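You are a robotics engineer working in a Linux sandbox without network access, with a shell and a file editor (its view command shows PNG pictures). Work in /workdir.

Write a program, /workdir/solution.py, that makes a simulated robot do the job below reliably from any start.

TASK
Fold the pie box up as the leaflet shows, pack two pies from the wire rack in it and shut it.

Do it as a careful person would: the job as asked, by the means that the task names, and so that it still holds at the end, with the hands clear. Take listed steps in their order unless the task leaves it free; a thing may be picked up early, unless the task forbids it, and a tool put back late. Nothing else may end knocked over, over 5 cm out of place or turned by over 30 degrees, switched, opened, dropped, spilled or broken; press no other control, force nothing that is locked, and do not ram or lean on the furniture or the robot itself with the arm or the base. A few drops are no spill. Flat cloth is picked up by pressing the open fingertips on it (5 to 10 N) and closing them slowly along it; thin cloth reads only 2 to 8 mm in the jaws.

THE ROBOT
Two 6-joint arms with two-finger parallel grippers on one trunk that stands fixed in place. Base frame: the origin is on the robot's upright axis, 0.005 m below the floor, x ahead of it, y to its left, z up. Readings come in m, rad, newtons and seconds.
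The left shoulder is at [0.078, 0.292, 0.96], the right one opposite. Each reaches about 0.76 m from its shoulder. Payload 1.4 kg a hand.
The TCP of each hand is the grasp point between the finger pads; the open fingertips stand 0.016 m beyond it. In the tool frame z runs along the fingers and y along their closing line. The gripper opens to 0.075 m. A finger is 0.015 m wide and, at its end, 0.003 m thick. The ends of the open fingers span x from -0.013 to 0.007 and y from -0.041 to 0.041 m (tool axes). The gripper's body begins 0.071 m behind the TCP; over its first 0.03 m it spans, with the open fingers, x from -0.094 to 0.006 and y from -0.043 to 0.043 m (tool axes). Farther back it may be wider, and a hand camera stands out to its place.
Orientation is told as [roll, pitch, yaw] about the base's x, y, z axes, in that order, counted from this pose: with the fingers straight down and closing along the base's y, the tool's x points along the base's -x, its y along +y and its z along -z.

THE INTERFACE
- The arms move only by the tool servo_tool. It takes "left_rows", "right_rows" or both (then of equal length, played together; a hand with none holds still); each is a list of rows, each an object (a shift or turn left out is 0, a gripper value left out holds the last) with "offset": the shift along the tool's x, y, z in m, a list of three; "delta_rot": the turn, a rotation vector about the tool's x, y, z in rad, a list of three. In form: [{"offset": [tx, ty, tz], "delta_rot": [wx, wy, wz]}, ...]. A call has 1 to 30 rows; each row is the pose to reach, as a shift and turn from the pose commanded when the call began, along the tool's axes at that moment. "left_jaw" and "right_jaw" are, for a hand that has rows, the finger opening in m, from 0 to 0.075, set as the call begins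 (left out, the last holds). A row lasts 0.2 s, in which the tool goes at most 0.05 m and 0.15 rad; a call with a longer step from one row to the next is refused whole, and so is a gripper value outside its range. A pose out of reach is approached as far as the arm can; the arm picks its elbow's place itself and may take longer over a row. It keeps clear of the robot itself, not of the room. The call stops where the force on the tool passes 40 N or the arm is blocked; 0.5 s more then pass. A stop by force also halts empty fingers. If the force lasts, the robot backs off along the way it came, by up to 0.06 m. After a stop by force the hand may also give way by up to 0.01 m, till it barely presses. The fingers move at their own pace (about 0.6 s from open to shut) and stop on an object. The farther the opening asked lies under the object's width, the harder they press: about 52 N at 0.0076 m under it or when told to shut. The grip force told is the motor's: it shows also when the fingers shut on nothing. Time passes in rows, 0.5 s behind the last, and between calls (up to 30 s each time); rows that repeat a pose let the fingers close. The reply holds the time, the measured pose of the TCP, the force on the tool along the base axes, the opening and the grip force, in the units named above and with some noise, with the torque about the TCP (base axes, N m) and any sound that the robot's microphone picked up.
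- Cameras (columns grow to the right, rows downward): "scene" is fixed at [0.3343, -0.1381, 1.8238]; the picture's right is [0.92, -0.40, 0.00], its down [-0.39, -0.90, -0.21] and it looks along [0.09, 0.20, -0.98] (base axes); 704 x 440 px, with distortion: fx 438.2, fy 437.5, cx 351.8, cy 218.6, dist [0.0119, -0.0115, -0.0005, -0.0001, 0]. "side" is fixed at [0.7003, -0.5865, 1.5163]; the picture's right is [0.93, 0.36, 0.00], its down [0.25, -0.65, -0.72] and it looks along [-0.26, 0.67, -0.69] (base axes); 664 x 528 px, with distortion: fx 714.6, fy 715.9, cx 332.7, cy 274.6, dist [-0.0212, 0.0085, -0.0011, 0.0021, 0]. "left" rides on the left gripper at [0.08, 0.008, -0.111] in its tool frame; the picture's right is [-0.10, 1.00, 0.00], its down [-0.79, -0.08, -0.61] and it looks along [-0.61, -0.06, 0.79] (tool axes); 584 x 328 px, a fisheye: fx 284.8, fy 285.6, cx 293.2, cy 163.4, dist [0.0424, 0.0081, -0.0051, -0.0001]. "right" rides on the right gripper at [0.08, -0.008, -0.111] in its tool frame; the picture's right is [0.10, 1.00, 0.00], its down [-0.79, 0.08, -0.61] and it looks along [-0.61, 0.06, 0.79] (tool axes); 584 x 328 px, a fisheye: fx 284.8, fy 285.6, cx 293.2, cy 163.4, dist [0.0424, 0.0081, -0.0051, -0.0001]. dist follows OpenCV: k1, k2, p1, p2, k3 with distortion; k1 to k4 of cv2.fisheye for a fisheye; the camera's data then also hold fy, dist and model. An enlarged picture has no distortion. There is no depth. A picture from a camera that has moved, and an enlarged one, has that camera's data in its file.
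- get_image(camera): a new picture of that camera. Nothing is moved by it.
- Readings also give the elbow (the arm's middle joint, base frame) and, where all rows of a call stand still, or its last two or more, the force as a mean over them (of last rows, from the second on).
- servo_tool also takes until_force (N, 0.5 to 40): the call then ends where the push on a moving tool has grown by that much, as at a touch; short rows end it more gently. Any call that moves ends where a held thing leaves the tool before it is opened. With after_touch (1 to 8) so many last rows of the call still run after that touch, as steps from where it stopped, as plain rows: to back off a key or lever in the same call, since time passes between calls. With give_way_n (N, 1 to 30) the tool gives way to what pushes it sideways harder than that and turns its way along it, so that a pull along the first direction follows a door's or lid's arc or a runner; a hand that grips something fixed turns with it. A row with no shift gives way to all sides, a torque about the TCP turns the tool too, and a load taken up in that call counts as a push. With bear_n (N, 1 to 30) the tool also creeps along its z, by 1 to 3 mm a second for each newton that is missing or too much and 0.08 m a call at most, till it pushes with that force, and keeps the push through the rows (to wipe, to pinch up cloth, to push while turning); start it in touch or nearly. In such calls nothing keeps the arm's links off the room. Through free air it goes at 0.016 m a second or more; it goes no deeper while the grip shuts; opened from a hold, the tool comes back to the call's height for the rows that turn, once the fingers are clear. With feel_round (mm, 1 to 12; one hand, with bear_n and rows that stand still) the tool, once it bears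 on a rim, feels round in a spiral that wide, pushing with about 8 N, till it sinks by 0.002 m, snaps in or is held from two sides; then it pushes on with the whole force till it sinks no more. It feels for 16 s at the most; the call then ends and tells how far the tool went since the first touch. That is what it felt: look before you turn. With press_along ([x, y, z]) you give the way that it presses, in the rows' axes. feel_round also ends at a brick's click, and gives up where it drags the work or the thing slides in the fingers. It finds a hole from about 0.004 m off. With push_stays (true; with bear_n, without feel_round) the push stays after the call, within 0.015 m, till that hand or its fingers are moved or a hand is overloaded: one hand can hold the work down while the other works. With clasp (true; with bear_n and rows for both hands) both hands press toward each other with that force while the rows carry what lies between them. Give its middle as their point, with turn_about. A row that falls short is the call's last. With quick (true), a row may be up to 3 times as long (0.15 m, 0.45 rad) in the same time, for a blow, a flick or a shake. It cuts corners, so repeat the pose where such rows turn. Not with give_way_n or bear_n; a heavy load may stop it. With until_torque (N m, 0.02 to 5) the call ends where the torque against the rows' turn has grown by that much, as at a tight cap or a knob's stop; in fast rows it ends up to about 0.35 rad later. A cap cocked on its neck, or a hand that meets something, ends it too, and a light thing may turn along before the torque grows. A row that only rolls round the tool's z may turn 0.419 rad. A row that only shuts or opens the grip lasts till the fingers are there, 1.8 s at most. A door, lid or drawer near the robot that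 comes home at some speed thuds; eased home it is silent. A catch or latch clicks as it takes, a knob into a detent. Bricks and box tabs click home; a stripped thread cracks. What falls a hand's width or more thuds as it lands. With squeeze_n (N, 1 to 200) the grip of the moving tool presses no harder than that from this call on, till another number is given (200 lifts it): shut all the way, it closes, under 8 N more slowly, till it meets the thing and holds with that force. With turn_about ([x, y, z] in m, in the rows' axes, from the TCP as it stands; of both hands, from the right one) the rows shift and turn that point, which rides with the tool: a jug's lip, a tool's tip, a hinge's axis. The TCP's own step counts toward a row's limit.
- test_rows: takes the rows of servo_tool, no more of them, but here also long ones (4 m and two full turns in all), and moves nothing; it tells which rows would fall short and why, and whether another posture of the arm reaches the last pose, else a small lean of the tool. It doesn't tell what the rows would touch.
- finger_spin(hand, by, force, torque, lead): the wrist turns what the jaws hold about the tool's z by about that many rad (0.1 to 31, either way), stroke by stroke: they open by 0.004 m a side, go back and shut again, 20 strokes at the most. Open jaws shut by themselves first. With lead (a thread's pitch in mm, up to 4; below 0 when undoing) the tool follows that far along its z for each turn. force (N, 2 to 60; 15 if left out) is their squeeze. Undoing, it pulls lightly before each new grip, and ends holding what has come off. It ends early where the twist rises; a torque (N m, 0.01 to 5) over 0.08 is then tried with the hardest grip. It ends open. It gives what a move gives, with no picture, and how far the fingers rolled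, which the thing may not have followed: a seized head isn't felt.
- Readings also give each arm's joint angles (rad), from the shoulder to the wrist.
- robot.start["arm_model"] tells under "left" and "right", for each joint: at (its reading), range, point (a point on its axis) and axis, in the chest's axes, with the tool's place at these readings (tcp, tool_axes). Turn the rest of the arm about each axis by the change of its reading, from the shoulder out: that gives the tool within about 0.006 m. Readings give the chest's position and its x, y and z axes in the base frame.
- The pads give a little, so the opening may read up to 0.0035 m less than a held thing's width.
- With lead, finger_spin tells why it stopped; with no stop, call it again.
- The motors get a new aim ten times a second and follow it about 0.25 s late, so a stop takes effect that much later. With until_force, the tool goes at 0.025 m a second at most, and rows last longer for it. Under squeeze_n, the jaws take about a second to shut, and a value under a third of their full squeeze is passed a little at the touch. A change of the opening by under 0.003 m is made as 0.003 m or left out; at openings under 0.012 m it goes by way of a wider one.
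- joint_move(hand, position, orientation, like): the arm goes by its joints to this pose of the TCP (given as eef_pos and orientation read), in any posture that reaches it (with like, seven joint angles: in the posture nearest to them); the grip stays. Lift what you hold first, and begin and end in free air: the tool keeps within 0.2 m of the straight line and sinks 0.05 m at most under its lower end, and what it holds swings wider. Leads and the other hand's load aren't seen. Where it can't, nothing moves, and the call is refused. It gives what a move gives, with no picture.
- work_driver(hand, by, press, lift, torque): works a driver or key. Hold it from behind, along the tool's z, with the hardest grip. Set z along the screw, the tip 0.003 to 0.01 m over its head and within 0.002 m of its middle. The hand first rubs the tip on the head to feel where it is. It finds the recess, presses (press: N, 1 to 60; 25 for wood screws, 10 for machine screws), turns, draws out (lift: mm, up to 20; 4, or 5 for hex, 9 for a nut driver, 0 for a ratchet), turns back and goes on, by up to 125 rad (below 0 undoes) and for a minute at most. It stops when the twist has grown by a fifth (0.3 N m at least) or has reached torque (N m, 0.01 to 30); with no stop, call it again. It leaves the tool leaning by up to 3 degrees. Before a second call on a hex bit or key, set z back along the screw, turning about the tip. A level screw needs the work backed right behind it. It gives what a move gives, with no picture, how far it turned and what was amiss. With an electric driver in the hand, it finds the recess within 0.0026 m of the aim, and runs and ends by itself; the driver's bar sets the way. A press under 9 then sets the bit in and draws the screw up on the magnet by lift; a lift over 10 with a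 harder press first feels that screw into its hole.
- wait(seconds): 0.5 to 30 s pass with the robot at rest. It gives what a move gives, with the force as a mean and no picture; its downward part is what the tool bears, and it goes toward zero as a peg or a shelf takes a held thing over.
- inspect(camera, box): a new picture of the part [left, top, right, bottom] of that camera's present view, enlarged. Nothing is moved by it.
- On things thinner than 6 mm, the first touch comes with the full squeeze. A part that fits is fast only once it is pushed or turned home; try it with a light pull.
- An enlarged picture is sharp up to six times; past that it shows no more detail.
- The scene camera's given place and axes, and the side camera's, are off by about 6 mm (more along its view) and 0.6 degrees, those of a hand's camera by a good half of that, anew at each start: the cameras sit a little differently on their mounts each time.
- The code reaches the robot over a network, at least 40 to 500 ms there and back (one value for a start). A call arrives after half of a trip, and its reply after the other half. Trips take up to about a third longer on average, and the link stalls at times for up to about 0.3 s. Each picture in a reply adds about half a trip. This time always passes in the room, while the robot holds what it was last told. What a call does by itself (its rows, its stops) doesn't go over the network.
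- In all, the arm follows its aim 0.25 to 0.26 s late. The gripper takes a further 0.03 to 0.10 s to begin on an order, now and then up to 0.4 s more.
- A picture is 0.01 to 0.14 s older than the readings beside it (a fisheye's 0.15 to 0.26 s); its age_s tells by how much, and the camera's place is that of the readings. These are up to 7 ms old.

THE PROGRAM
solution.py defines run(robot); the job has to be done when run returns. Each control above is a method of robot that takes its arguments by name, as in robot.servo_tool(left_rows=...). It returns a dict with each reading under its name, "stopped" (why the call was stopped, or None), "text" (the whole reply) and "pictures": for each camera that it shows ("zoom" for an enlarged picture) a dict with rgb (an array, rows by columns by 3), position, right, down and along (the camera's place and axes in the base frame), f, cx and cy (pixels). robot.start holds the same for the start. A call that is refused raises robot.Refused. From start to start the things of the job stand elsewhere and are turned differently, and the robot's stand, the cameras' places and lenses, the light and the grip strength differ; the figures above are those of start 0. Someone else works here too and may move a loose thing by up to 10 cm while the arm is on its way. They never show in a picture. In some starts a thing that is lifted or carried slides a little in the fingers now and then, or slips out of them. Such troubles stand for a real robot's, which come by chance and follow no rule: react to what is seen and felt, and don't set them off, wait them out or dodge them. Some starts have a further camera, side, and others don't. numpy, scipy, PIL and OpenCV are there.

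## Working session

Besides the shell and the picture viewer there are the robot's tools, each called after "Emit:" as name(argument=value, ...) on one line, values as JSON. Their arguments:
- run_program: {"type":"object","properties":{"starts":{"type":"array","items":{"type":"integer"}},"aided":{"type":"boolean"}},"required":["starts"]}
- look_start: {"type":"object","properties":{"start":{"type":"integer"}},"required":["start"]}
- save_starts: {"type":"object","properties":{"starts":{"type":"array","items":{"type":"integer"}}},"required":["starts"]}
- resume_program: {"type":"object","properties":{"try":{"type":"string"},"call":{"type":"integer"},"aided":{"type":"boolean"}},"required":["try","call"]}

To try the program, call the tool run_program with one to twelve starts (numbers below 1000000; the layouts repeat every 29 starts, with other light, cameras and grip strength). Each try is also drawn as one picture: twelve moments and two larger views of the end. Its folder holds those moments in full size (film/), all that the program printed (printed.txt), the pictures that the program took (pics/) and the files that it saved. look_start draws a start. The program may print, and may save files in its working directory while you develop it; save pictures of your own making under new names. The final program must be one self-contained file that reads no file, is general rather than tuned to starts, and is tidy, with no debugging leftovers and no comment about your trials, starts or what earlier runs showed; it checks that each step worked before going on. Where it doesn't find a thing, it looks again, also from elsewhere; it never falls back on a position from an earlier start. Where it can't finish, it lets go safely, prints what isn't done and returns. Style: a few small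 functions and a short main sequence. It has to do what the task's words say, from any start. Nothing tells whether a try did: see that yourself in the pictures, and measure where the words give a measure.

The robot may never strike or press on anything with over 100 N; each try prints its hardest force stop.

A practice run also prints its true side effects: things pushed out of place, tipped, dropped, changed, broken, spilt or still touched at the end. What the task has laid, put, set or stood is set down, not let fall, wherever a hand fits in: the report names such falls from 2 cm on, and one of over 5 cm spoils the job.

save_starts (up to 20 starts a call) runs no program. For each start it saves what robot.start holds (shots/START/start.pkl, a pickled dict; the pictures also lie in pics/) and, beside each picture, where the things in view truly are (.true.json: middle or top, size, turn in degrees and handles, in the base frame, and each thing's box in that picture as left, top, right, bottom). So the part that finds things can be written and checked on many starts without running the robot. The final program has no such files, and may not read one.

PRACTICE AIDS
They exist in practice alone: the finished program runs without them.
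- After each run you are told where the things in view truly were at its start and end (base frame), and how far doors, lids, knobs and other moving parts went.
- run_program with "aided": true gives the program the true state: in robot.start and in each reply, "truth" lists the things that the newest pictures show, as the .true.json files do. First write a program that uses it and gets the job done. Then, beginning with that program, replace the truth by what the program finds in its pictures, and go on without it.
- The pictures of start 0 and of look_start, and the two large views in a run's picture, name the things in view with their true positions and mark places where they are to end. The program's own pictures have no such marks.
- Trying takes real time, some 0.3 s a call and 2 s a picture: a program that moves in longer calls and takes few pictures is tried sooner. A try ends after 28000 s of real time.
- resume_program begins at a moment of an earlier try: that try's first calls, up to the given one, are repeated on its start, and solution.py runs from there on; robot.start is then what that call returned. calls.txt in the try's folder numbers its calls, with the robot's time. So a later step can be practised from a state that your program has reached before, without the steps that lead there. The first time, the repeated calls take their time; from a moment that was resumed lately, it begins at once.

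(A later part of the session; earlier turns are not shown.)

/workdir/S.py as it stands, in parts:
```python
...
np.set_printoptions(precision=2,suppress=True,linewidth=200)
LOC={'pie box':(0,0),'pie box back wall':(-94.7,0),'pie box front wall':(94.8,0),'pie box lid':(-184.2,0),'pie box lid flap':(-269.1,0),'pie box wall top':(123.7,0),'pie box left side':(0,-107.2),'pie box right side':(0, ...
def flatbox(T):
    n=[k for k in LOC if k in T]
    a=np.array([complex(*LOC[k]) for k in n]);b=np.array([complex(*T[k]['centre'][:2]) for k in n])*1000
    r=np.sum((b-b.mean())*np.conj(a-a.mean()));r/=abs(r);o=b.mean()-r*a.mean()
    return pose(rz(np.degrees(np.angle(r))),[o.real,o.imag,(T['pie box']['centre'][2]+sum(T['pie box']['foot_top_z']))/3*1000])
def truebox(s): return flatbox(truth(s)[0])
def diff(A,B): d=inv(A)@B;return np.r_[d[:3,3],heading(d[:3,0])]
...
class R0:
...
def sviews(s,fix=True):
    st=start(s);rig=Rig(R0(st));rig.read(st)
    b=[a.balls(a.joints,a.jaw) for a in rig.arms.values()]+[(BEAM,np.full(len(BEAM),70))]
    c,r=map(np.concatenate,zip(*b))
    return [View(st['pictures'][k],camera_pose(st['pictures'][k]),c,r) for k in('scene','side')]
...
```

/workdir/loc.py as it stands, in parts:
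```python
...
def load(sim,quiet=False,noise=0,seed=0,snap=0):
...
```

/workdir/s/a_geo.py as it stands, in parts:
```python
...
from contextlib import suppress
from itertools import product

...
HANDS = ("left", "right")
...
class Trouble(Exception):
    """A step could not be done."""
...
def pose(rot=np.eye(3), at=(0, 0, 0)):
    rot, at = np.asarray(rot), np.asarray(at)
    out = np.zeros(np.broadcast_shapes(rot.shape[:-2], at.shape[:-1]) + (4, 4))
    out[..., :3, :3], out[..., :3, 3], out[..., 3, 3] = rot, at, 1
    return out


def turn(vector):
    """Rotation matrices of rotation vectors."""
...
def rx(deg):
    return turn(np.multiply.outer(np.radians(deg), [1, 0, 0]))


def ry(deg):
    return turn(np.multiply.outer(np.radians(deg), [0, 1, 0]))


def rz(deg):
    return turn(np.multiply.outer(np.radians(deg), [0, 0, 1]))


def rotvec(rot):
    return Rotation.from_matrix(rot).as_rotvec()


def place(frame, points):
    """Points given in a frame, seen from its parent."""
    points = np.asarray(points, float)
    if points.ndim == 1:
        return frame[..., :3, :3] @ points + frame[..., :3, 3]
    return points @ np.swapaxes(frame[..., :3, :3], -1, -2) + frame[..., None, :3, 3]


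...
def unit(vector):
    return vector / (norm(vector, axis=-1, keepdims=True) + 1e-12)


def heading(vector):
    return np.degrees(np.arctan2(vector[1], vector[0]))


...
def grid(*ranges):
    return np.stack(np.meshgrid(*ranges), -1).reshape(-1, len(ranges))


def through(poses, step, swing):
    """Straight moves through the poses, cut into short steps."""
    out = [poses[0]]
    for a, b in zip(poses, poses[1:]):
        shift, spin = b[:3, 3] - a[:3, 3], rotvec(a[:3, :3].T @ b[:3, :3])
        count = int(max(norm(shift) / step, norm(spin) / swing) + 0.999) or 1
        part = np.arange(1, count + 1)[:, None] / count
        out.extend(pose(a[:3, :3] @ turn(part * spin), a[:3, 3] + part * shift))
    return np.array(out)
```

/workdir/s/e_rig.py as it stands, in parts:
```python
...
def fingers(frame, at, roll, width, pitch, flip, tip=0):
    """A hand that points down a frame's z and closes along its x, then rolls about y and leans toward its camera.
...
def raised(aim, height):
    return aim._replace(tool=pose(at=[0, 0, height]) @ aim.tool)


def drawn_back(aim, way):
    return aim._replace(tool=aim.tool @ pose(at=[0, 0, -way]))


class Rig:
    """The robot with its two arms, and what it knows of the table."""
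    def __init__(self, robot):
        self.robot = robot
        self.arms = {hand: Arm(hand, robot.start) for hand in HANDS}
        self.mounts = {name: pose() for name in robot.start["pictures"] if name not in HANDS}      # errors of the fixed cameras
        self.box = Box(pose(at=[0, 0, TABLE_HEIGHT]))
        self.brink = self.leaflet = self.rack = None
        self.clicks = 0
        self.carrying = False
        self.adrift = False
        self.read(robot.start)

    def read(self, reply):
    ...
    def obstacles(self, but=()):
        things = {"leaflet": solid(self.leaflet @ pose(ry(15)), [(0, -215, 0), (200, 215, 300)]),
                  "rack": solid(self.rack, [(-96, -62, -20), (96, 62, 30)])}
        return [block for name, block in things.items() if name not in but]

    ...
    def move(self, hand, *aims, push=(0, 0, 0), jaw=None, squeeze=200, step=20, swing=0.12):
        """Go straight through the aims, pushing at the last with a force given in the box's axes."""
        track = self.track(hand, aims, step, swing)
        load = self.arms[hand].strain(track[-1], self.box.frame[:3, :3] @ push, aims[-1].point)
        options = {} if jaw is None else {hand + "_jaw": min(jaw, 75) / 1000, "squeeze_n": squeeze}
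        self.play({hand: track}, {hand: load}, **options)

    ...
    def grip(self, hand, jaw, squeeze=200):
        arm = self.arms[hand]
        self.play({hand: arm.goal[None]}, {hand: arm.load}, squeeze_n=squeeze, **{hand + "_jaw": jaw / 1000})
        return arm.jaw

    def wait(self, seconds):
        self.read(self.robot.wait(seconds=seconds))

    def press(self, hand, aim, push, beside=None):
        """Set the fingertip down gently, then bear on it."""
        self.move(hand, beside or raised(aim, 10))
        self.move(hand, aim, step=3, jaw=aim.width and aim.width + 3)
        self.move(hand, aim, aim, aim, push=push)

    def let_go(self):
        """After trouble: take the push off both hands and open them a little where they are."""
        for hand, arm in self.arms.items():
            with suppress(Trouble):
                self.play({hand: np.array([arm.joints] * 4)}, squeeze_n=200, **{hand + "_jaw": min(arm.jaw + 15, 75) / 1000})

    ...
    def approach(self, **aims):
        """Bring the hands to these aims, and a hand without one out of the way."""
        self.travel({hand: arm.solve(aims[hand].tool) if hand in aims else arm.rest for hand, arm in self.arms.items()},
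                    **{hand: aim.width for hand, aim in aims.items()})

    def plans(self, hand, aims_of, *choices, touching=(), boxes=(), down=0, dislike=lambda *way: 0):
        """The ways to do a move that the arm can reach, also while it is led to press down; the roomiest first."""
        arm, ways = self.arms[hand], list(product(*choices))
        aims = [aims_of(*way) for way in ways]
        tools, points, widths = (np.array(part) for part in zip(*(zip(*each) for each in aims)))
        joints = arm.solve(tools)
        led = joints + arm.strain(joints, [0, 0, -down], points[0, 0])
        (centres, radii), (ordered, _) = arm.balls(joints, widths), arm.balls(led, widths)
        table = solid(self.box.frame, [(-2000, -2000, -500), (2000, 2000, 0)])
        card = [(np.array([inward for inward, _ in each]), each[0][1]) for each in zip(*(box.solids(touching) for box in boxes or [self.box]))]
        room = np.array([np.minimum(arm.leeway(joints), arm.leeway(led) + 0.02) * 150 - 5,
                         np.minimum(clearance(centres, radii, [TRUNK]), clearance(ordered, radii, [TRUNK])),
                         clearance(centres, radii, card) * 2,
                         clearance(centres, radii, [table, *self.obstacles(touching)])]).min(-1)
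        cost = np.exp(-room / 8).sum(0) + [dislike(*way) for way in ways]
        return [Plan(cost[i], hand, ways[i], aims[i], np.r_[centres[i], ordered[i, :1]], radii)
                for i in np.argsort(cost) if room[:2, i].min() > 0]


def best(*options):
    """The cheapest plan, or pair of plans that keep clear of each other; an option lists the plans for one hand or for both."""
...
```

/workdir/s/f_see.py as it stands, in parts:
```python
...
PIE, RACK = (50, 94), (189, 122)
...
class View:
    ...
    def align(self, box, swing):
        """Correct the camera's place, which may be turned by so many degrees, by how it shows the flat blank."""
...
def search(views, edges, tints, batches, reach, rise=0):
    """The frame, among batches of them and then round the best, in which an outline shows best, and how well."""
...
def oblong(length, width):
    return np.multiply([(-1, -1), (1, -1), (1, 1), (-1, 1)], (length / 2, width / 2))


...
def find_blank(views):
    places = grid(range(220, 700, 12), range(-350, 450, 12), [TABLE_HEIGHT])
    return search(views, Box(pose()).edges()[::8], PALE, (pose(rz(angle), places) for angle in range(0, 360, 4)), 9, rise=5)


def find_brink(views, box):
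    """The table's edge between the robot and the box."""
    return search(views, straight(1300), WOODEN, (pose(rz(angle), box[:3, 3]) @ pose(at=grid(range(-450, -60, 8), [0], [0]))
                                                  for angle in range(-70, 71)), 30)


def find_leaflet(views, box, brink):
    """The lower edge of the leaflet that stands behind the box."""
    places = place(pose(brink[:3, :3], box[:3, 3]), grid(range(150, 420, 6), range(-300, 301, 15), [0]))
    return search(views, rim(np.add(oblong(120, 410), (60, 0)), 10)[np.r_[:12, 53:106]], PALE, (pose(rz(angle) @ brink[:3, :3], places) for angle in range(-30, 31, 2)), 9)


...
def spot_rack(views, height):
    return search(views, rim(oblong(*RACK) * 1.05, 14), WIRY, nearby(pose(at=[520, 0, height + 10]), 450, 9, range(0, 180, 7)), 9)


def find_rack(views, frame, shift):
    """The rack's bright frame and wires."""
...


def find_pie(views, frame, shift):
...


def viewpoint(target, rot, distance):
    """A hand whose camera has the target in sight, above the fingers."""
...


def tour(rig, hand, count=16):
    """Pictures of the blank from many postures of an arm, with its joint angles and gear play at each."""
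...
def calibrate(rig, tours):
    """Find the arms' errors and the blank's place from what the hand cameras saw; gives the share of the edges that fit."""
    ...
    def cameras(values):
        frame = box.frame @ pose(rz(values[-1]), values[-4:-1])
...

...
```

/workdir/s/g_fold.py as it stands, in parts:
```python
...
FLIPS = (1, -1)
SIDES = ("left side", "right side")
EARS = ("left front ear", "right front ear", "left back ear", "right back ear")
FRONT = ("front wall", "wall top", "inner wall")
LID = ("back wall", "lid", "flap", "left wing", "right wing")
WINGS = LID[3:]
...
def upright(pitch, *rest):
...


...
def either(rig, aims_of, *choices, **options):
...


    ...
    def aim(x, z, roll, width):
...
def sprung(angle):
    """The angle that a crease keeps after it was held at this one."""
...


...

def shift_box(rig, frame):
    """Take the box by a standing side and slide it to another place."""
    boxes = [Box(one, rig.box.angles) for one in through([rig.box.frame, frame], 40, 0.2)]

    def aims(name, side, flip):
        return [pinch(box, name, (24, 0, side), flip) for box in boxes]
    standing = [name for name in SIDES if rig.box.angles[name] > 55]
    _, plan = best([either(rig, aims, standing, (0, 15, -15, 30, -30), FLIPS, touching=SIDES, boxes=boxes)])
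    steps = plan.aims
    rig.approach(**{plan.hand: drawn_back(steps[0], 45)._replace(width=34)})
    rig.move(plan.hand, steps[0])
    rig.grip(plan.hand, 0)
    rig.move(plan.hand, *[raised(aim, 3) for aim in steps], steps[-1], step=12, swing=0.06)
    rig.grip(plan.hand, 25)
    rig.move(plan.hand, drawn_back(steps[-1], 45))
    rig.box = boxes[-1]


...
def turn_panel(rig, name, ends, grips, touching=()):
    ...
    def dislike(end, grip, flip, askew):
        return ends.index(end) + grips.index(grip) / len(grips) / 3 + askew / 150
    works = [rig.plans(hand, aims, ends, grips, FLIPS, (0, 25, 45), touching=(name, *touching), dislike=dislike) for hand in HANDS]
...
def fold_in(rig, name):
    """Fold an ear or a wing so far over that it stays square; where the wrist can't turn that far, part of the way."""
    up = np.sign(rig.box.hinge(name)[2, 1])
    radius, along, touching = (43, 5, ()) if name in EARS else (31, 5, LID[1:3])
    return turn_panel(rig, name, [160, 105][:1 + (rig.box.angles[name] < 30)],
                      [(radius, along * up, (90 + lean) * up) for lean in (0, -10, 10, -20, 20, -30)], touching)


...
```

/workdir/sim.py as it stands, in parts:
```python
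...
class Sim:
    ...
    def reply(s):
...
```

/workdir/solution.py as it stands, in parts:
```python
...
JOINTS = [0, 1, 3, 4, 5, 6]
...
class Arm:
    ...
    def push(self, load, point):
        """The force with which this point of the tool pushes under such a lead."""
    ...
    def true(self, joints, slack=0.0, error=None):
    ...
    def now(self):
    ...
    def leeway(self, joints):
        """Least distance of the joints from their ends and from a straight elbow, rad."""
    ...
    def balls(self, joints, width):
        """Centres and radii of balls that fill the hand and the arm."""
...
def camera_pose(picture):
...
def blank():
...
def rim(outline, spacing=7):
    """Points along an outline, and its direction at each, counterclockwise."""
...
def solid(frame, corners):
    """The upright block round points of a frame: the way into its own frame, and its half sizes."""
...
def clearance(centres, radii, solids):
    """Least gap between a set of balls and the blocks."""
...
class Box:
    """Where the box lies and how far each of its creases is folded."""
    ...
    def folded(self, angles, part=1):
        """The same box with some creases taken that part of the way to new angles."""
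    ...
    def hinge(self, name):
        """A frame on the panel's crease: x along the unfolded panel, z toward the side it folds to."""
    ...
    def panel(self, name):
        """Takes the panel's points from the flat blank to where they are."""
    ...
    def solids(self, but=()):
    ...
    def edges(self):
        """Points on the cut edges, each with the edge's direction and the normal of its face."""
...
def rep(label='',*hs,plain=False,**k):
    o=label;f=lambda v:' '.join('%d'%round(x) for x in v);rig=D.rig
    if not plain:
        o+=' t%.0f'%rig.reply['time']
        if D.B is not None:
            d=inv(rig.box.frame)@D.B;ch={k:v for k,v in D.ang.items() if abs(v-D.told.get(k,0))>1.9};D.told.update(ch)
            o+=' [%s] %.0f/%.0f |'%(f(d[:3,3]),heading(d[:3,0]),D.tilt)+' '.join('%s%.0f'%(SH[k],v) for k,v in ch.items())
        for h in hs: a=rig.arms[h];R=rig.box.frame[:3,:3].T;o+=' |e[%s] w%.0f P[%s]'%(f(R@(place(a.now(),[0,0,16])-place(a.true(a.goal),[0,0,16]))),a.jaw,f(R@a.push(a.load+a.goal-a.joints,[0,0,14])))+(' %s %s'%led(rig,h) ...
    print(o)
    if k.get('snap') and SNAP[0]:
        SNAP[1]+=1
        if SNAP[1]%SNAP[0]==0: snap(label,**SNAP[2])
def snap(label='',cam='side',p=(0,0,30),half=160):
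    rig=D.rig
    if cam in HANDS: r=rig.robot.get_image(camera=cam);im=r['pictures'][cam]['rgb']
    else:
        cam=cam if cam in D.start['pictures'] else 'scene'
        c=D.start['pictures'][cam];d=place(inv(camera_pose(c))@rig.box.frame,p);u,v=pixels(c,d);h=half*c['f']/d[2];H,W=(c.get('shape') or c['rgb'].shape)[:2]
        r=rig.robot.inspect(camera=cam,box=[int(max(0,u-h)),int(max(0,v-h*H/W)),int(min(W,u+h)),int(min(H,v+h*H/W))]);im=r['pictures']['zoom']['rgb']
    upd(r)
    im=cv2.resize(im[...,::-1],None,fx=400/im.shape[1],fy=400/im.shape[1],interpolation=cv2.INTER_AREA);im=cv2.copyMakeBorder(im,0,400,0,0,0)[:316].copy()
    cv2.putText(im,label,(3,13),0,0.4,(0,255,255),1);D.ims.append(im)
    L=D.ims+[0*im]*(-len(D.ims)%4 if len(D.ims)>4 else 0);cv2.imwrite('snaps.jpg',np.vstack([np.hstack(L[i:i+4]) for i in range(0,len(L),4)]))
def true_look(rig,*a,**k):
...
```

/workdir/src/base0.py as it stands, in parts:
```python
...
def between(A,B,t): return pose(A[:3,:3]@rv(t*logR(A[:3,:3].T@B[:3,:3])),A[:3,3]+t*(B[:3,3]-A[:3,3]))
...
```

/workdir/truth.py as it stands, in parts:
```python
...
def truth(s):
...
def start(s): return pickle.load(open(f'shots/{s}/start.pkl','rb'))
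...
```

```bash
cd /workdir && python3 - <<'E'
s=open('s/g_fold.py').read()
s=s.replace("[160, 105][:1 + (rig.box.angles[name] < 30)],","[160] + [end for end in (135, 105) if sprung(end) > rig.box.angles[name] + 15],")
s=s.replace("return ends.index(end) + grips","return ends.index(end) * 0.7 + grips")
open('s/g_fold.py','w').write(s)
s=open('s/f_see.py').read()
s+='''def around(frame, length, width, middle=0):
    return place(frame, grid([middle - length / 2, middle + length / 2], [-width / 2, width / 2], [0, 40]))


def survey(rig):
    """Find the things on the table, then measure the errors of arms and cameras against the flat blank."""
    rig.approach()
    views = [rig.view(camera) for camera in rig.mounts]
    frame, seen = find_blank(views)
    rig.box, (rig.brink, _), (rig.rack, _) = Box(frame), find_brink(views, frame), spot_rack(views, frame[2, 3])
    rig.leaflet, _ = find_leaflet(views, frame, rig.brink)
    if seen < 0.3:
        raise Trouble("no blank in sight")
    fit = calibrate(rig, [tour(rig, hand) for hand in HANDS])
    rep("calibrated %.2f %.2f" % (seen, fit), plain=True)
    rig.approach()
    for camera, before in zip(rig.mounts, views):
        view = rig.view(camera, around(rig.box.frame, 520, 320, -58))
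        view.align(rig.box, 2)
        rig.mounts[camera] = view.camera @ inv(camera_pose(view.picture))
    rig.rack[2, 3] = rig.box.frame[2, 3] + 10
    rig.pies = [rig.rack @ pose(at=[x, 0, 10]) for x in (-44, 44)]
    look_at_rack(rig)


def look_at_rack(rig):
    views = [rig.view(camera, around(rig.rack, 300, 260)) for camera in rig.mounts]
    before, (rig.rack, seen) = rig.rack, find_rack(views, rig.rack, 45)
    rep("rack %.2f" % seen, plain=True)
    rig.pies = [find_pie(views, rig.rack @ inv(before) @ pie, 20)[0] if norm((pie - before)[:3, 3]) < 70 else pie for pie in rig.pies]


def lookout(rig, hand):
    """A hand beside the box that looks down at it and hides little of it from the other cameras."""
    side = 1 if hand == "left" else -1
    target = place(rig.box.frame, [-35, 0, 20]) + [0, 50 * side, 0]
    return rig.plans(hand, lambda roll, spin, distance: [viewpoint(target, rz(spin) @ rx(-side * roll), distance)],
                     (45, 35, 25, 10), (0, 20, -20), (460, 400),
                     dislike=lambda roll, spin, distance: (abs(spin) - roll - distance / 10) / 100)[0].aims[0]


def box_views(rig):
    rig.approach(**{hand: lookout(rig, hand) for hand in HANDS})
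    points = np.concatenate([rig.box.edges()[::10, 0] + margin for margin in grid([-30, 30], [-30, 30], [0])])
    views = [rig.view(camera, points) for camera in rig.mounts]
    rig.wait(0.5)
    return views + [rig.view(hand) for hand in HANDS]


'''
open('s/f_see.py','w').write(s)
E
cat > s/h_pies.py <<'E'
# ---------------------------------------------------------------- packing

PITCHES = (0, 10, -10, 20, -20, 30, 40)


def pie_grip(frame, width, pitch, flip):
    return drawn_back(fingers(frame, (0, 0, 8), 0, width, pitch, flip), -9)


def picking_cost(rig, pie):
    plans = either(rig, lambda *way: [pie_grip(pie, 75, *way), raised(pie_grip(pie, 75, *way), 55)], PITCHES, FLIPS,
                   touching=("rack",), dislike=upright)
    return plans[0].cost if plans else np.inf


def pull_rack(rig):
    """Draw the rack toward the arms until they reach its pies."""
    pies = [pie for pie in rig.pies if norm((pie - rig.rack)[:3, 3]) < 70]
    shifts = grid(range(-280, 1, 20), range(-160, 261, 20), [0])
    paths = pose(at=np.multiply.outer(np.linspace(0, 1, 6), shifts)) @ rig.rack
    outline = rim(oblong(*RACK), 15)[:, 0]
    gaps = room(rig, paths, outline, outline, rig.box.solids() + rig.obstacles(["rack"]))
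    shifts = shifts[gaps.min(0) >= min(gaps[0, 0], 20)]
    costs = [max(picking_cost(rig, pose(at=shift) @ pie) for pie in pies) + norm(shift) / 300 for shift in shifts]
    yield min(costs)
    shift = shifts[np.argmin(costs)]
    slide_rack(rig, shift)
    rig.pies = [pose(at=shift) @ pie if any(pie is one for one in pies) else pie for pie in rig.pies]


def slide_rack(rig, shift):
    spots = [(x, y, 2.5) for x in (-83, 0, 83) for y in (-45, 0, 45)]
    drag(rig, place(rig.rack, spots), shift, ("rack",))
    rig.rack = pose(at=shift) @ rig.rack


def return_rack(rig, home):
    yield 0
    slide_rack(rig, (home - rig.rack)[:3, 3])


def pack_pie(rig, index):
    """Set a pie down in the box, along one of its sides."""
    def bed(spin):
        return rig.box.frame @ pose(rz(spin), [-5, 33 - 66 * index, 9.5])

    def aims(spin, *way):
        take, put = pie_grip(rig.pies[index], 75, *way), pie_grip(bed(spin), 58, *way)
        over = [raised(aim, put.tool[2, 3] + 62 - aim.tool[2, 3]) for aim in (take, put)]
        return [take, *(put._replace(tool=tool) for tool in between(over[0].tool, over[1].tool, 6)), put]
    cost, plan = best([either(rig, aims, (90, -90), PITCHES, FLIPS, touching=("rack",), dislike=lambda spin, *way: upright(*way))])
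    yield cost
    hand, (take, *over, put) = plan.hand, plan.aims
    rig.approach(**{hand: over[0]._replace(width=75)})
    rig.move(hand, take, step=10)
    rig.grip(hand, 0, squeeze=4)
    rig.wait(1.5)
    rep("pie %.1f" % rig.reply[hand + "_grasp_force"], hand, snap=True)
    rig.move(hand, *over, over[-1])
    rig.move(hand, raised(put, 10), step=10)
    rig.move(hand, put, step=3)
    rep("set", hand, snap=True)
    rig.grip(hand, 58)
    rig.move(hand, over[-1], step=10)
    rig.pies[index] = bed(plan.way[0])


E
cat > s/i_main.py <<'E'
# ---------------------------------------------------------------- the job

HANDY = np.array([385, 150, -85])      # x, y and heading at which both arms reach all of the box


def room(rig, frames, outline, feet, solids):
    """For each frame, how far a thing's outline there stays from other things, and its feet from the table's edge."""
    return np.minimum(clearance(place(frames, outline), 0, solids), place(inv(rig.brink) @ frames, feet)[..., 0].min(-1))


def free_places(rig):
    """Places (x, y, heading) to which the box can be slid, the handiest first."""
    box = rig.box
    here = np.r_[box.frame[:2, 3], heading(box.frame[:, 0])]
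    turnable = max(box.angles[side] for side in SIDES) > 55
    places = grid(range(325, 466, 20), range(-20, 321, 34), range(-115, -44, 10) if turnable else here[2:])
    paths = np.linspace(here, places, 8)
    outline, feet = Box(pose(), box.angles).edges()[::8, 0], np.r_[grid([-69, 69], [-82, 82], [0]), grid([-180, 150], [0], [0])]
    gaps = room(rig, pose(rz(paths[..., 2]), paths * [1, 1, 0] + [0, 0, box.frame[2, 3]]), outline, feet, [COLUMN, *rig.obstacles()])
    places = places[(gaps.min(0) >= min(gaps[0, 0], 5) - 3) & (gaps[-1] > 15)]
    return places[np.argsort(norm((places - HANDY) / [35, 70, 16], axis=1) + norm((places - here) / [100, 150, 40], axis=1))]


def make_way(rig, step, args):
    """Slide the box to where the arms can do a step with ease."""
    def frame(x, y, angle):
        return pose(rz(angle), [x, y, rig.box.frame[2, 3]])

    def cost(where):
        trial = copy(rig)
        trial.box = Box(where, rig.box.angles)
        with suppress(Trouble):
            return next(step(trial, *args))
        return np.inf
    least, goal = cost(rig.box.frame) - 1.5, None
    for tried, spot in enumerate(free_places(rig)[:80] if least > 1.5 else []):
        if least < 1.5 + tried / 15:
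            break
        least, goal = min((least, goal), (cost(frame(*spot)), spot), key=lambda option: option[0])
    rep("way %.1f %s" % (least, goal), plain=True)
    for _ in range(0 if goal is None else 5):
        here = np.r_[rig.box.frame[:2, 3], heading(rig.box.frame[:, 0])]
        if max(rig.box.angles[side] for side in SIDES) > 55:
            if norm(goal - here) < 10:
                break
            shift_box(rig, frame(*(here + (goal - here) / np.ceil(abs(goal - here)[2] / 60 + 0.01))))
        else:
            if norm((goal - here)[:2]) < 18:
                break
            shift = (goal - here) * [1, 1, 0]
            drag(rig, place(rig.box.frame, grid([-90, -40, 0, 40], [-45, 0, 45], [0])), shift)
            rig.box = Box(pose(at=shift) @ rig.box.frame, rig.box.angles)
        look(rig)


def attempt(rig, what, done, step, *args, tries=4):
    """Repeat a step, looking again each time, until it is done."""
    for _ in range(tries):
        if done():
            return
        try:
            rep("== " + what, plain=True)
            make_way(rig, step, args)
            for _ in step(rig, *args):
                rep("go", plain=True)
        except Trouble as trouble:
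            rep("TROUBLE %s" % trouble, *HANDS, trouble=True)
            rig.let_go()
        look(rig)
        if "pie" in what or "rack" in what:
            rig.approach()
            look_at_rack(rig)
    if not done():
        raise Trouble(what)


def job(rig):
    def past(name, angle):
        return lambda: rig.box.angles[name] > angle
    for name in sorted(SIDES, key=lambda side: rig.box.hinge(side)[0, 3]):
        attempt(rig, name, past(name, 82), crease, name, 88, tries=8)
    for name in EARS:
        attempt(rig, name, past(name, 85), fold_in, name)
    attempt(rig, "front wall", past("front wall", 16), tip_box, "front wall", 55)
    attempt(rig, "inner wall", past("front wall", 78), roll_front)
    attempt(rig, "tabs", lambda: rig.clicks > 1, press_tabs, tries=2)
    attempt(rig, "back wall", past("back wall", 34), tip_box, "back wall", 84)
    for name in WINGS:
        attempt(rig, name, past(name, 85), fold_in, name)
    attempt(rig, "flap", past("flap", 42), fold_flap)
    home = rig.home = getattr(rig, "home", rig.rack)

    def packed(pie):
        return (np.abs(place(inv(rig.box.frame), pie[:3, 3])) < 60).all()
    attempt(rig, "rack", lambda: all(packed(pie) or picking_cost(rig, pie) < 2.5 for pie in rig.pies), pull_rack)
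    for index in (0, 1):
        attempt(rig, "pies", lambda: packed(rig.pies[index]), pack_pie, index)
    attempt(rig, "rack back", lambda: norm((rig.rack - home)[:3, 3]) < 25, return_rack, home)
    attempt(rig, "lid", past("lid", 84), shut_lid)
E
python3 - <<'E'
s=open('/workdir/s/a_geo.py').read()
s=s.replace("from itertools","from copy import copy\nfrom itertools")
s=s[:s.index('def through(')]+'''def between(a, b, count):
    """So many poses, evenly from one to another."""
    part = np.linspace(0, 1, count)[:, None]
    return pose(a[:3, :3] @ turn(part * rotvec(a[:3, :3].T @ b[:3, :3])), a[:3, 3] + part * (b - a)[:3, 3])


def through(poses, step, swing):
    """Straight moves through the poses, cut into short steps."""
    out = [poses[0]]
    for a, b in zip(poses, poses[1:]):
        count = int(max(norm((b - a)[:3, 3]) / step, norm(rotvec(a[:3, :3].T @ b[:3, :3])) / swing) + 0.999) or 1
        out.extend(between(a, b, count + 1)[1:])
    return np.array(out)


'''
open('/workdir/s/a_geo.py','w').write(s)
s=open('/workdir/s/e_rig.py').read()
s=s.replace("BEAM =","COLUMN = solid(pose(), [(-100, -90, 0), (90, 90, 915)])\nBEAM =")
s=s.replace("        self.clicks = 0\n","        self.pies = []\n        self.clicks = 0\n")
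s=s.replace('''        room = np.array([np.minimum(arm.leeway(joints), arm.leeway(led) + 0.02) * 150 - 5,''','''        jumps = np.abs(np.diff(joints, axis=1, append=joints[:, -1:])).max(-1) > 2
        room = np.array([np.minimum(arm.leeway(joints) - jumps, arm.leeway(led) + 0.02) * 150 - 5,''')
s=s.replace('''(96, 62, 30)])}
''','''(96, 62, 3)])}
        things.update((index, solid(pie, [(-25, -47, -7), (25, 47, 16)])) for index, pie in enumerate(self.pies))
''')
open('/workdir/s/e_rig.py','w').write(s)
s=open('/workdir/s/h_pies.py').read()
s=s.replace('touching=("rack",), dislike=upright','touching=("rack", 0, 1), dislike=upright').replace('touching=("rack",), dislike=lambda','touching=("rack", index), dislike=lambda').replace('rig.obstacles(["rack"])','rig.obstacles(["rack", 0, 1])')
open('/workdir/s/h_pies.py','w').write(s)
s=open('/workdir/s/g_fold.py').read()
s=s.replace('''def shift_box(''','''def drag(rig, spots, shift, touching=()):
    """Bear on a lying thing with shut fingers at one of the spots and slide it over the table."""
    def aims(hand, spot, spin, tilt):
        rot = rz(heading(spot + shift / 2 - rig.arms[hand].foot)) @ ry(-tilt) @ rz(90 + spin)
        return [fingers(pose(rot, spot + part * shift), (0, 0, 0), 0, 0, 0, 1) for part in (0, 0.5, 1)]
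    _, plan = best(*([rig.plans(hand, aims, [hand], spots, (0, 45, -45, 90, -90), range(0, 61, 10), touching=touching, down=12,
                                dislike=lambda hand, spot, spin, tilt: upright(tilt) + abs(spin) / 300)] for hand in HANDS))
    hand, (start, _, end) = plan.hand, plan.aims
    rig.approach(**{hand: raised(start, 25)})
    rig.press(hand, start, (0, 0, -10))
    rig.move(hand, start, start, push=(4.5 * unit(shift) - [0, 0, 10]) @ rig.box.frame[:3, :3])
    rig.move(hand, end, end, push=(4.5 * unit(shift) - [0, 0, 10]) @ rig.box.frame[:3, :3], step=8)
    rep("dragged", hand, snap=True)
    rig.move(hand, end, end, end)
    rig.move(hand, raised(end, 25))


def shift_box(''')
open('/workdir/s/g_fold.py','w').write(s)
E
cat > dev.py <<'E'
import pickle,time,re,traceback,base64,zlib
np.set_printoptions(precision=1,suppress=True,linewidth=200)
_LOG=[];_print=print
def print(*a):
    _LOG.append(' '.join(map(str,a)));open('log.txt','w').write('\n'.join(_LOG)+'\n')
SH={'left side':'LS','right side':'RS','left front ear':'LF','right front ear':'RF','left back ear':'LB','right back ear':'RB','front wall':'FW','wall top':'WT','inner wall':'IW','back wall':'BW','lid':'LID','flap':'FL','left wing':'LW','right wing':'RW'}
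TN={'flap':' lid flap','left wing':' left lid wing','right wing':' right lid wing','base':''}
CEN={'base':(0,0),'back wall':(-94.7,0),'front wall':(94.8,0),'lid':(-184.2,0),'left side':(0,-107.2),'right side':(0,107.2)}
class D: ang={};told={};B=None;G=None;ims=[];rig=None;pies=[];tilt=0;calls=0;shots=[];ck={};plan='';T={};troubles=0;rack=None;snaps=[]
def upd(r):
    T={t['name']:t for t in r.get('truth',[])};nm=lambda k:'pie box'+TN.get(k,' '+k)
    D.pies=[t for t in r.get('truth',[]) if t['name']=='pie'] or D.pies;D.rack=T.get('wire rack',D.rack)
    D.ang.update({k:T[nm(k)]['now'] for k in SH if nm(k) in T})
    D.T={**D.T,**T} if 'time' not in r else T;T=D.T
    if 'pie box' in T:
        b=T['pie box'];D.tilt=b['tilt'];m=Box(pose(),D.ang);n=[k for k in CEN if nm(k) in T]
        a=np.array([complex(*place(m.panel(k),[*CEN[k],0])[:2]) for k in n]);c=np.array([complex(*T[nm(k)]['centre'][:2]) for k in n])*1000
        y0=heading(D.B[:3,0]) if D.B is not None else 0;q=np.exp(1j*np.radians((b['yaw']-y0)%180-90+y0))
        q=np.sum((c-c.mean())*np.conj(a-a.mean()))+q*2000*(D.B is not None);q/=abs(q)+1e-9;o=c.mean()-q*a.mean()
        D.B=pose(rz(np.degrees(np.angle(q))),[o.real,o.imag,(b['centre'][2]+sum(b['foot_top_z']))/3*1000])
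class Proxy:
    def __init__(s,robot,start): s.r=robot;s.start=start;s.Refused=robot.Refused
    def __getattr__(s,n):
        def f(**k):
            r=getattr(s.r,n)(**k);D.calls+=1;upd(r)
            ex=[l for l in r['text'].split('\n') if re.search('click|sound|heard|thud|stopped|reach',l)]
            if ex: print('NOTE c%d'%D.calls,[e[:170] for e in ex])
            return r
        return f
def note(*a): pass
SNAP=[0,0,{}];f0=lambda v:' '.join('%d'%round(x) for x in v)
def rep(label='',*hs,plain=False,**k):
    o=label;rig=D.rig
    if o.startswith('plan'): D.plan=re.sub(r'np\.\w+|[\'()]','',o);return
    if o=='go': o=D.plan
    if not plain:
        o+=' c%d'%D.calls
        if D.G is not None:
            d=inv(rig.box.frame)@D.G@D.B;ch={k:v for k,v in D.ang.items() if abs(v-D.told.get(k,0))>1.9};D.told.update(ch)
            o+=' [%s] %.0f/%.0f |'%(f0(d[:3,3]),heading(d[:3,0]),D.tilt)+' '.join('%s%.0f'%(SH[k],v) for k,v in ch.items())
        for h in hs: a=rig.arms[h];R=rig.box.frame[:3,:3].T;o+=' |e[%s] w%.0f P[%s]'%(f0(R@(place(a.now(),[0,0,16])-place(a.true(a.goal),[0,0,16]))),a.jaw,f0(R@a.push(a.load+a.goal-a.joints,[0,0,14])))
    print(o)
    if k.get('trouble'):
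        snap(label[:30]);D.troubles+=1
        if D.troubles>3: raise RuntimeError('enough')
    if k.get('snap') and SNAP[0]:
        SNAP[1]+=1
        if SNAP[1]%SNAP[0]==0: snap(label,**SNAP[2])
def snap(label='',cam='side',p=(-20,0,40),half=150):
    rig=D.rig;im=rig.view(cam,None if cam in HANDS else place(rig.box.frame,p)+grid([-half,half],[0],[0]).tolist()+0 if 0 else place(rig.box.frame,p)+half*np.r_[np.eye(3),-np.eye(3)]).picture['rgb']
    im=cv2.resize(im[...,::-1],None,fx=400/im.shape[1],fy=400/im.shape[1],interpolation=cv2.INTER_AREA);im=cv2.copyMakeBorder(im,0,400,0,0,0)[:316].copy()
    cv2.putText(im,label+' c%d'%D.calls,(3,13),0,0.4,(0,255,255),1);D.ims.append(im)
    L=D.ims+[0*im]*(-len(D.ims)%4 if len(D.ims)>4 else 0);cv2.imwrite('snaps.jpg',np.vstack([np.hstack(L[i:i+4]) for i in range(0,len(L),4)]))
def pack(v): return {**v.picture,'rgb':cv2.imencode('.jpg',v.picture['rgb'],[1,97,7,0x111111])[1]},v.camera
def checkpoint(rig):
    st={k:v for k,v in rig.robot.start.items() if k not in('pictures','truth')}
    st['pictures']={c:{**p,'rgb':p['rgb'].shape} for c,p in rig.robot.start['pictures'].items()}
    D.ck[round(rig.reply['time'],1)]=pickle.dumps(dict(start=st,arms={h:vars(a) for h,a in rig.arms.items()},box=vars(rig.box),D={k:getattr(D,k) for k in('ang','B','G','calls')},
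        rig={k:v for k,v in vars(rig).items() if k not in('robot','arms','box','reply')}))
def true_look(rig):
    V=box_views(rig);T=D.G@D.B;T[2,3]=rig.box.frame[2,3]
    D.shots.append(dict(views=[pack(v) for v in V],balls=[a.balls(a.joints,a.jaw) for a in rig.arms.values()],guess=vars(rig.box).copy(),true=(T,dict(D.ang)),tilt=D.tilt,call=D.calls))
    rig.wait(.5);rep('look t%d'%rig.reply['time']);rig.box=Box(T,D.ang);checkpoint(rig)
def setup(robot):
    t=robot.start.get('time',0)
    if t==0:
        upd(robot.start);rig=D.rig=Rig(Proxy(robot,robot.start));survey(rig)
        if D.B is not None: D.G=rig.box.frame@inv(D.B)
        look(rig);return rig
    CK=pickle.loads(zlib.decompress(base64.b64decode(STATES)));q=np.array(robot.start['left_joint angles'])[JOINTS]
    c=min((pickle.loads(c) for tt,c in CK if abs(tt-t)<3),key=lambda c:norm(c['arms']['left']['joints']-q))
    for p in c['start']['pictures'].values(): p['rgb']=np.zeros(p['rgb'],np.uint8)
    rig=D.rig=Rig(Proxy(robot,c['start']));vars(rig).update(c['rig']);vars(rig.box).update(c['box'])
    for h,a in rig.arms.items(): vars(a).update(c['arms'][h])
    for k,v in c['D'].items(): setattr(D,k,v)
    rig.read(robot.start);rep('resume');return rig
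def run(robot):
    try: main(robot)
    except Exception as e: print('EXC',repr(e),[(f.name,f.lineno) for f in traceback.extract_tb(e.__traceback__)])
    pickle.dump(D.ck,open('ck.pkl','wb'));pickle.dump(D.shots,open('shots.pkl','wb'))
    with suppress(Exception): print('END',[(f0(place(inv(D.B),np.array(p['centre'])*1000)),p['tilt']) for p in D.pies],' '.join('%s%.0f'%(SH[k],v) for k,v in D.ang.items()));D.rig.approach();snap('end',half=130)
E
cat > t.py <<'E'
look=true_look
def main(robot):
    job(setup(robot))
E
cat > build.py <<'E'
# usage: build.py [run_startN:call ...]  -> embeds those checkpoints
import sys,glob,pickle,zlib,base64
src=''.join(open(f).read() for f in sorted(glob.glob('s/[a-y]_*.py'))+['dev.py','t.py'])
CK=[]
for a in sys.argv[1:]:
    r,s,c=a.split(':');K=pickle.load(open(f'runs/{r}_start{s}/ck.pkl','rb'));m=[(t,k) for t,k in K.items() if pickle.loads(k)['D']['calls']==int(c)];assert m,a;CK+=m
    print(a,m[0][0],[l[:60] for l in open(f'runs/{r}_start{s}/calls.txt') if l.split()[0].strip(':.')==c])
src+=f"\nSTATES={base64.b64encode(zlib.compress(pickle.dumps(CK)))!r}\n"
open('solution.py','w').write(src);compile(src,'s','exec')
E
python3 build.py; head -5 runs/058_start2/calls.txt
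cat > x.py <<'E'
# dry run with an ideal robot: checks planning and placement over layouts
import S
from S import *
from multiprocessing import Pool
import warnings,traceback;warnings.simplefilter('ignore')
def one(s):
    V=sviews(s);F=truebox(s);T,pies=truth(s);log=[];t0=time.time()
    rig=Rig(R0(start(s)));rig.box=Box(F);rig.brink=find_brink(V,F)[0];rig.leaflet=find_leaflet(V,F,rig.brink)[0]
    rig.pies=[pose(rz(p['yaw']),[*np.array(p['centre'][:2])*1000,F[2,3]+20]) for p in pies];d=(rig.pies[1]-rig.pies[0])[:3,3]
    rig.rack=pose(rz(heading(d)),rig.pies[0][:3,3]+d/2-[0,0,10])
    def play(tracks,loads={},**o):
        for h,t in tracks.items():
            a=rig.arms[h];a.goal=a.joints=a.order=t[-1];a.jaw=o.get(h+'_jaw',a.jaw/1000)*1000
            if o.get('squeeze_n',200)<20: a.jaw=44
    rig.play=play;rig.wait=lambda s:0
    for a in rig.arms.values(): a.error[9:12]=np.random.default_rng(s).normal(0,.04,3)
    def rep(t='',*a,**k):
        if t.startswith('=='): log.append(' '+''.join(w[0] for w in t.split()[1:])+t[-1])
        if t.startswith('way'): log.append(re.sub(r'\.? +',',',t[4:].replace(' None','').replace('.]',']')) if 'None' not in t or float(t.split()[1])>2 else '')
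        if t.startswith('TROUBLE'): log.append('!'+','.join(f.name for f in traceback.extract_tb(sys.exc_info()[2])[1:]))
    S.rep=rep;S.look=S.look_at_rack=lambda r:0
    def cr(r,n,w):
        yield from CR(r,n,w)
        r.box=r.box.folded({n:{0:13,13:38,38:70,70:87.5}[r.box.angles[n]]})
    S.crease=cr
    try: job(rig)
    except Trouble as e: log.append(' FAIL %s'%e)
    return f"{s} t{time.time()-t0:.0f} br{heading(rig.brink[:,0]):.0f}:"+re.sub(r' [a-z]+(?= |$)','',''.join(log))
CR=crease
for r in Pool(2).imap(one,eval(sys.argv[1])): print(r,flush=True)
E
cp x.py dry.py; timeout 560 python3 dry.py "[1,2,3,5,27,15,12,25]"
```

```text
1 1.1 s servo_tool
2 6.0 s servo_tool
3 7.1 s wait
4 7.2 s get_image
5 7.3 s get_image
1 t27 br-5: FAIL
2 t34 br55: lfer0.9,[385,184,-85] rfer1.9,[405,218,-85] FAIL
3 t26 br-0: lse1.1,[445,184,-81.12] rfer1.6,[445,218,-85] iwl1.7,[445,184,-85] FAIL
5 t44 br44: rfer1.7,[385,116,-85] FAIL
27 t78 br57: iwlinf!roll_front,best iwlinf!roll_front,best iwlinf!roll_front,best iwlinf!roll_front,best FAIL
15 t27 br-9: lse1.7,[,445,252,-121.77] rfer1.6,[425,184,-95] FAIL
12 t32 br2: FAIL
25 t32 br56: lfer0.5,[385,150,-75] FAIL
```

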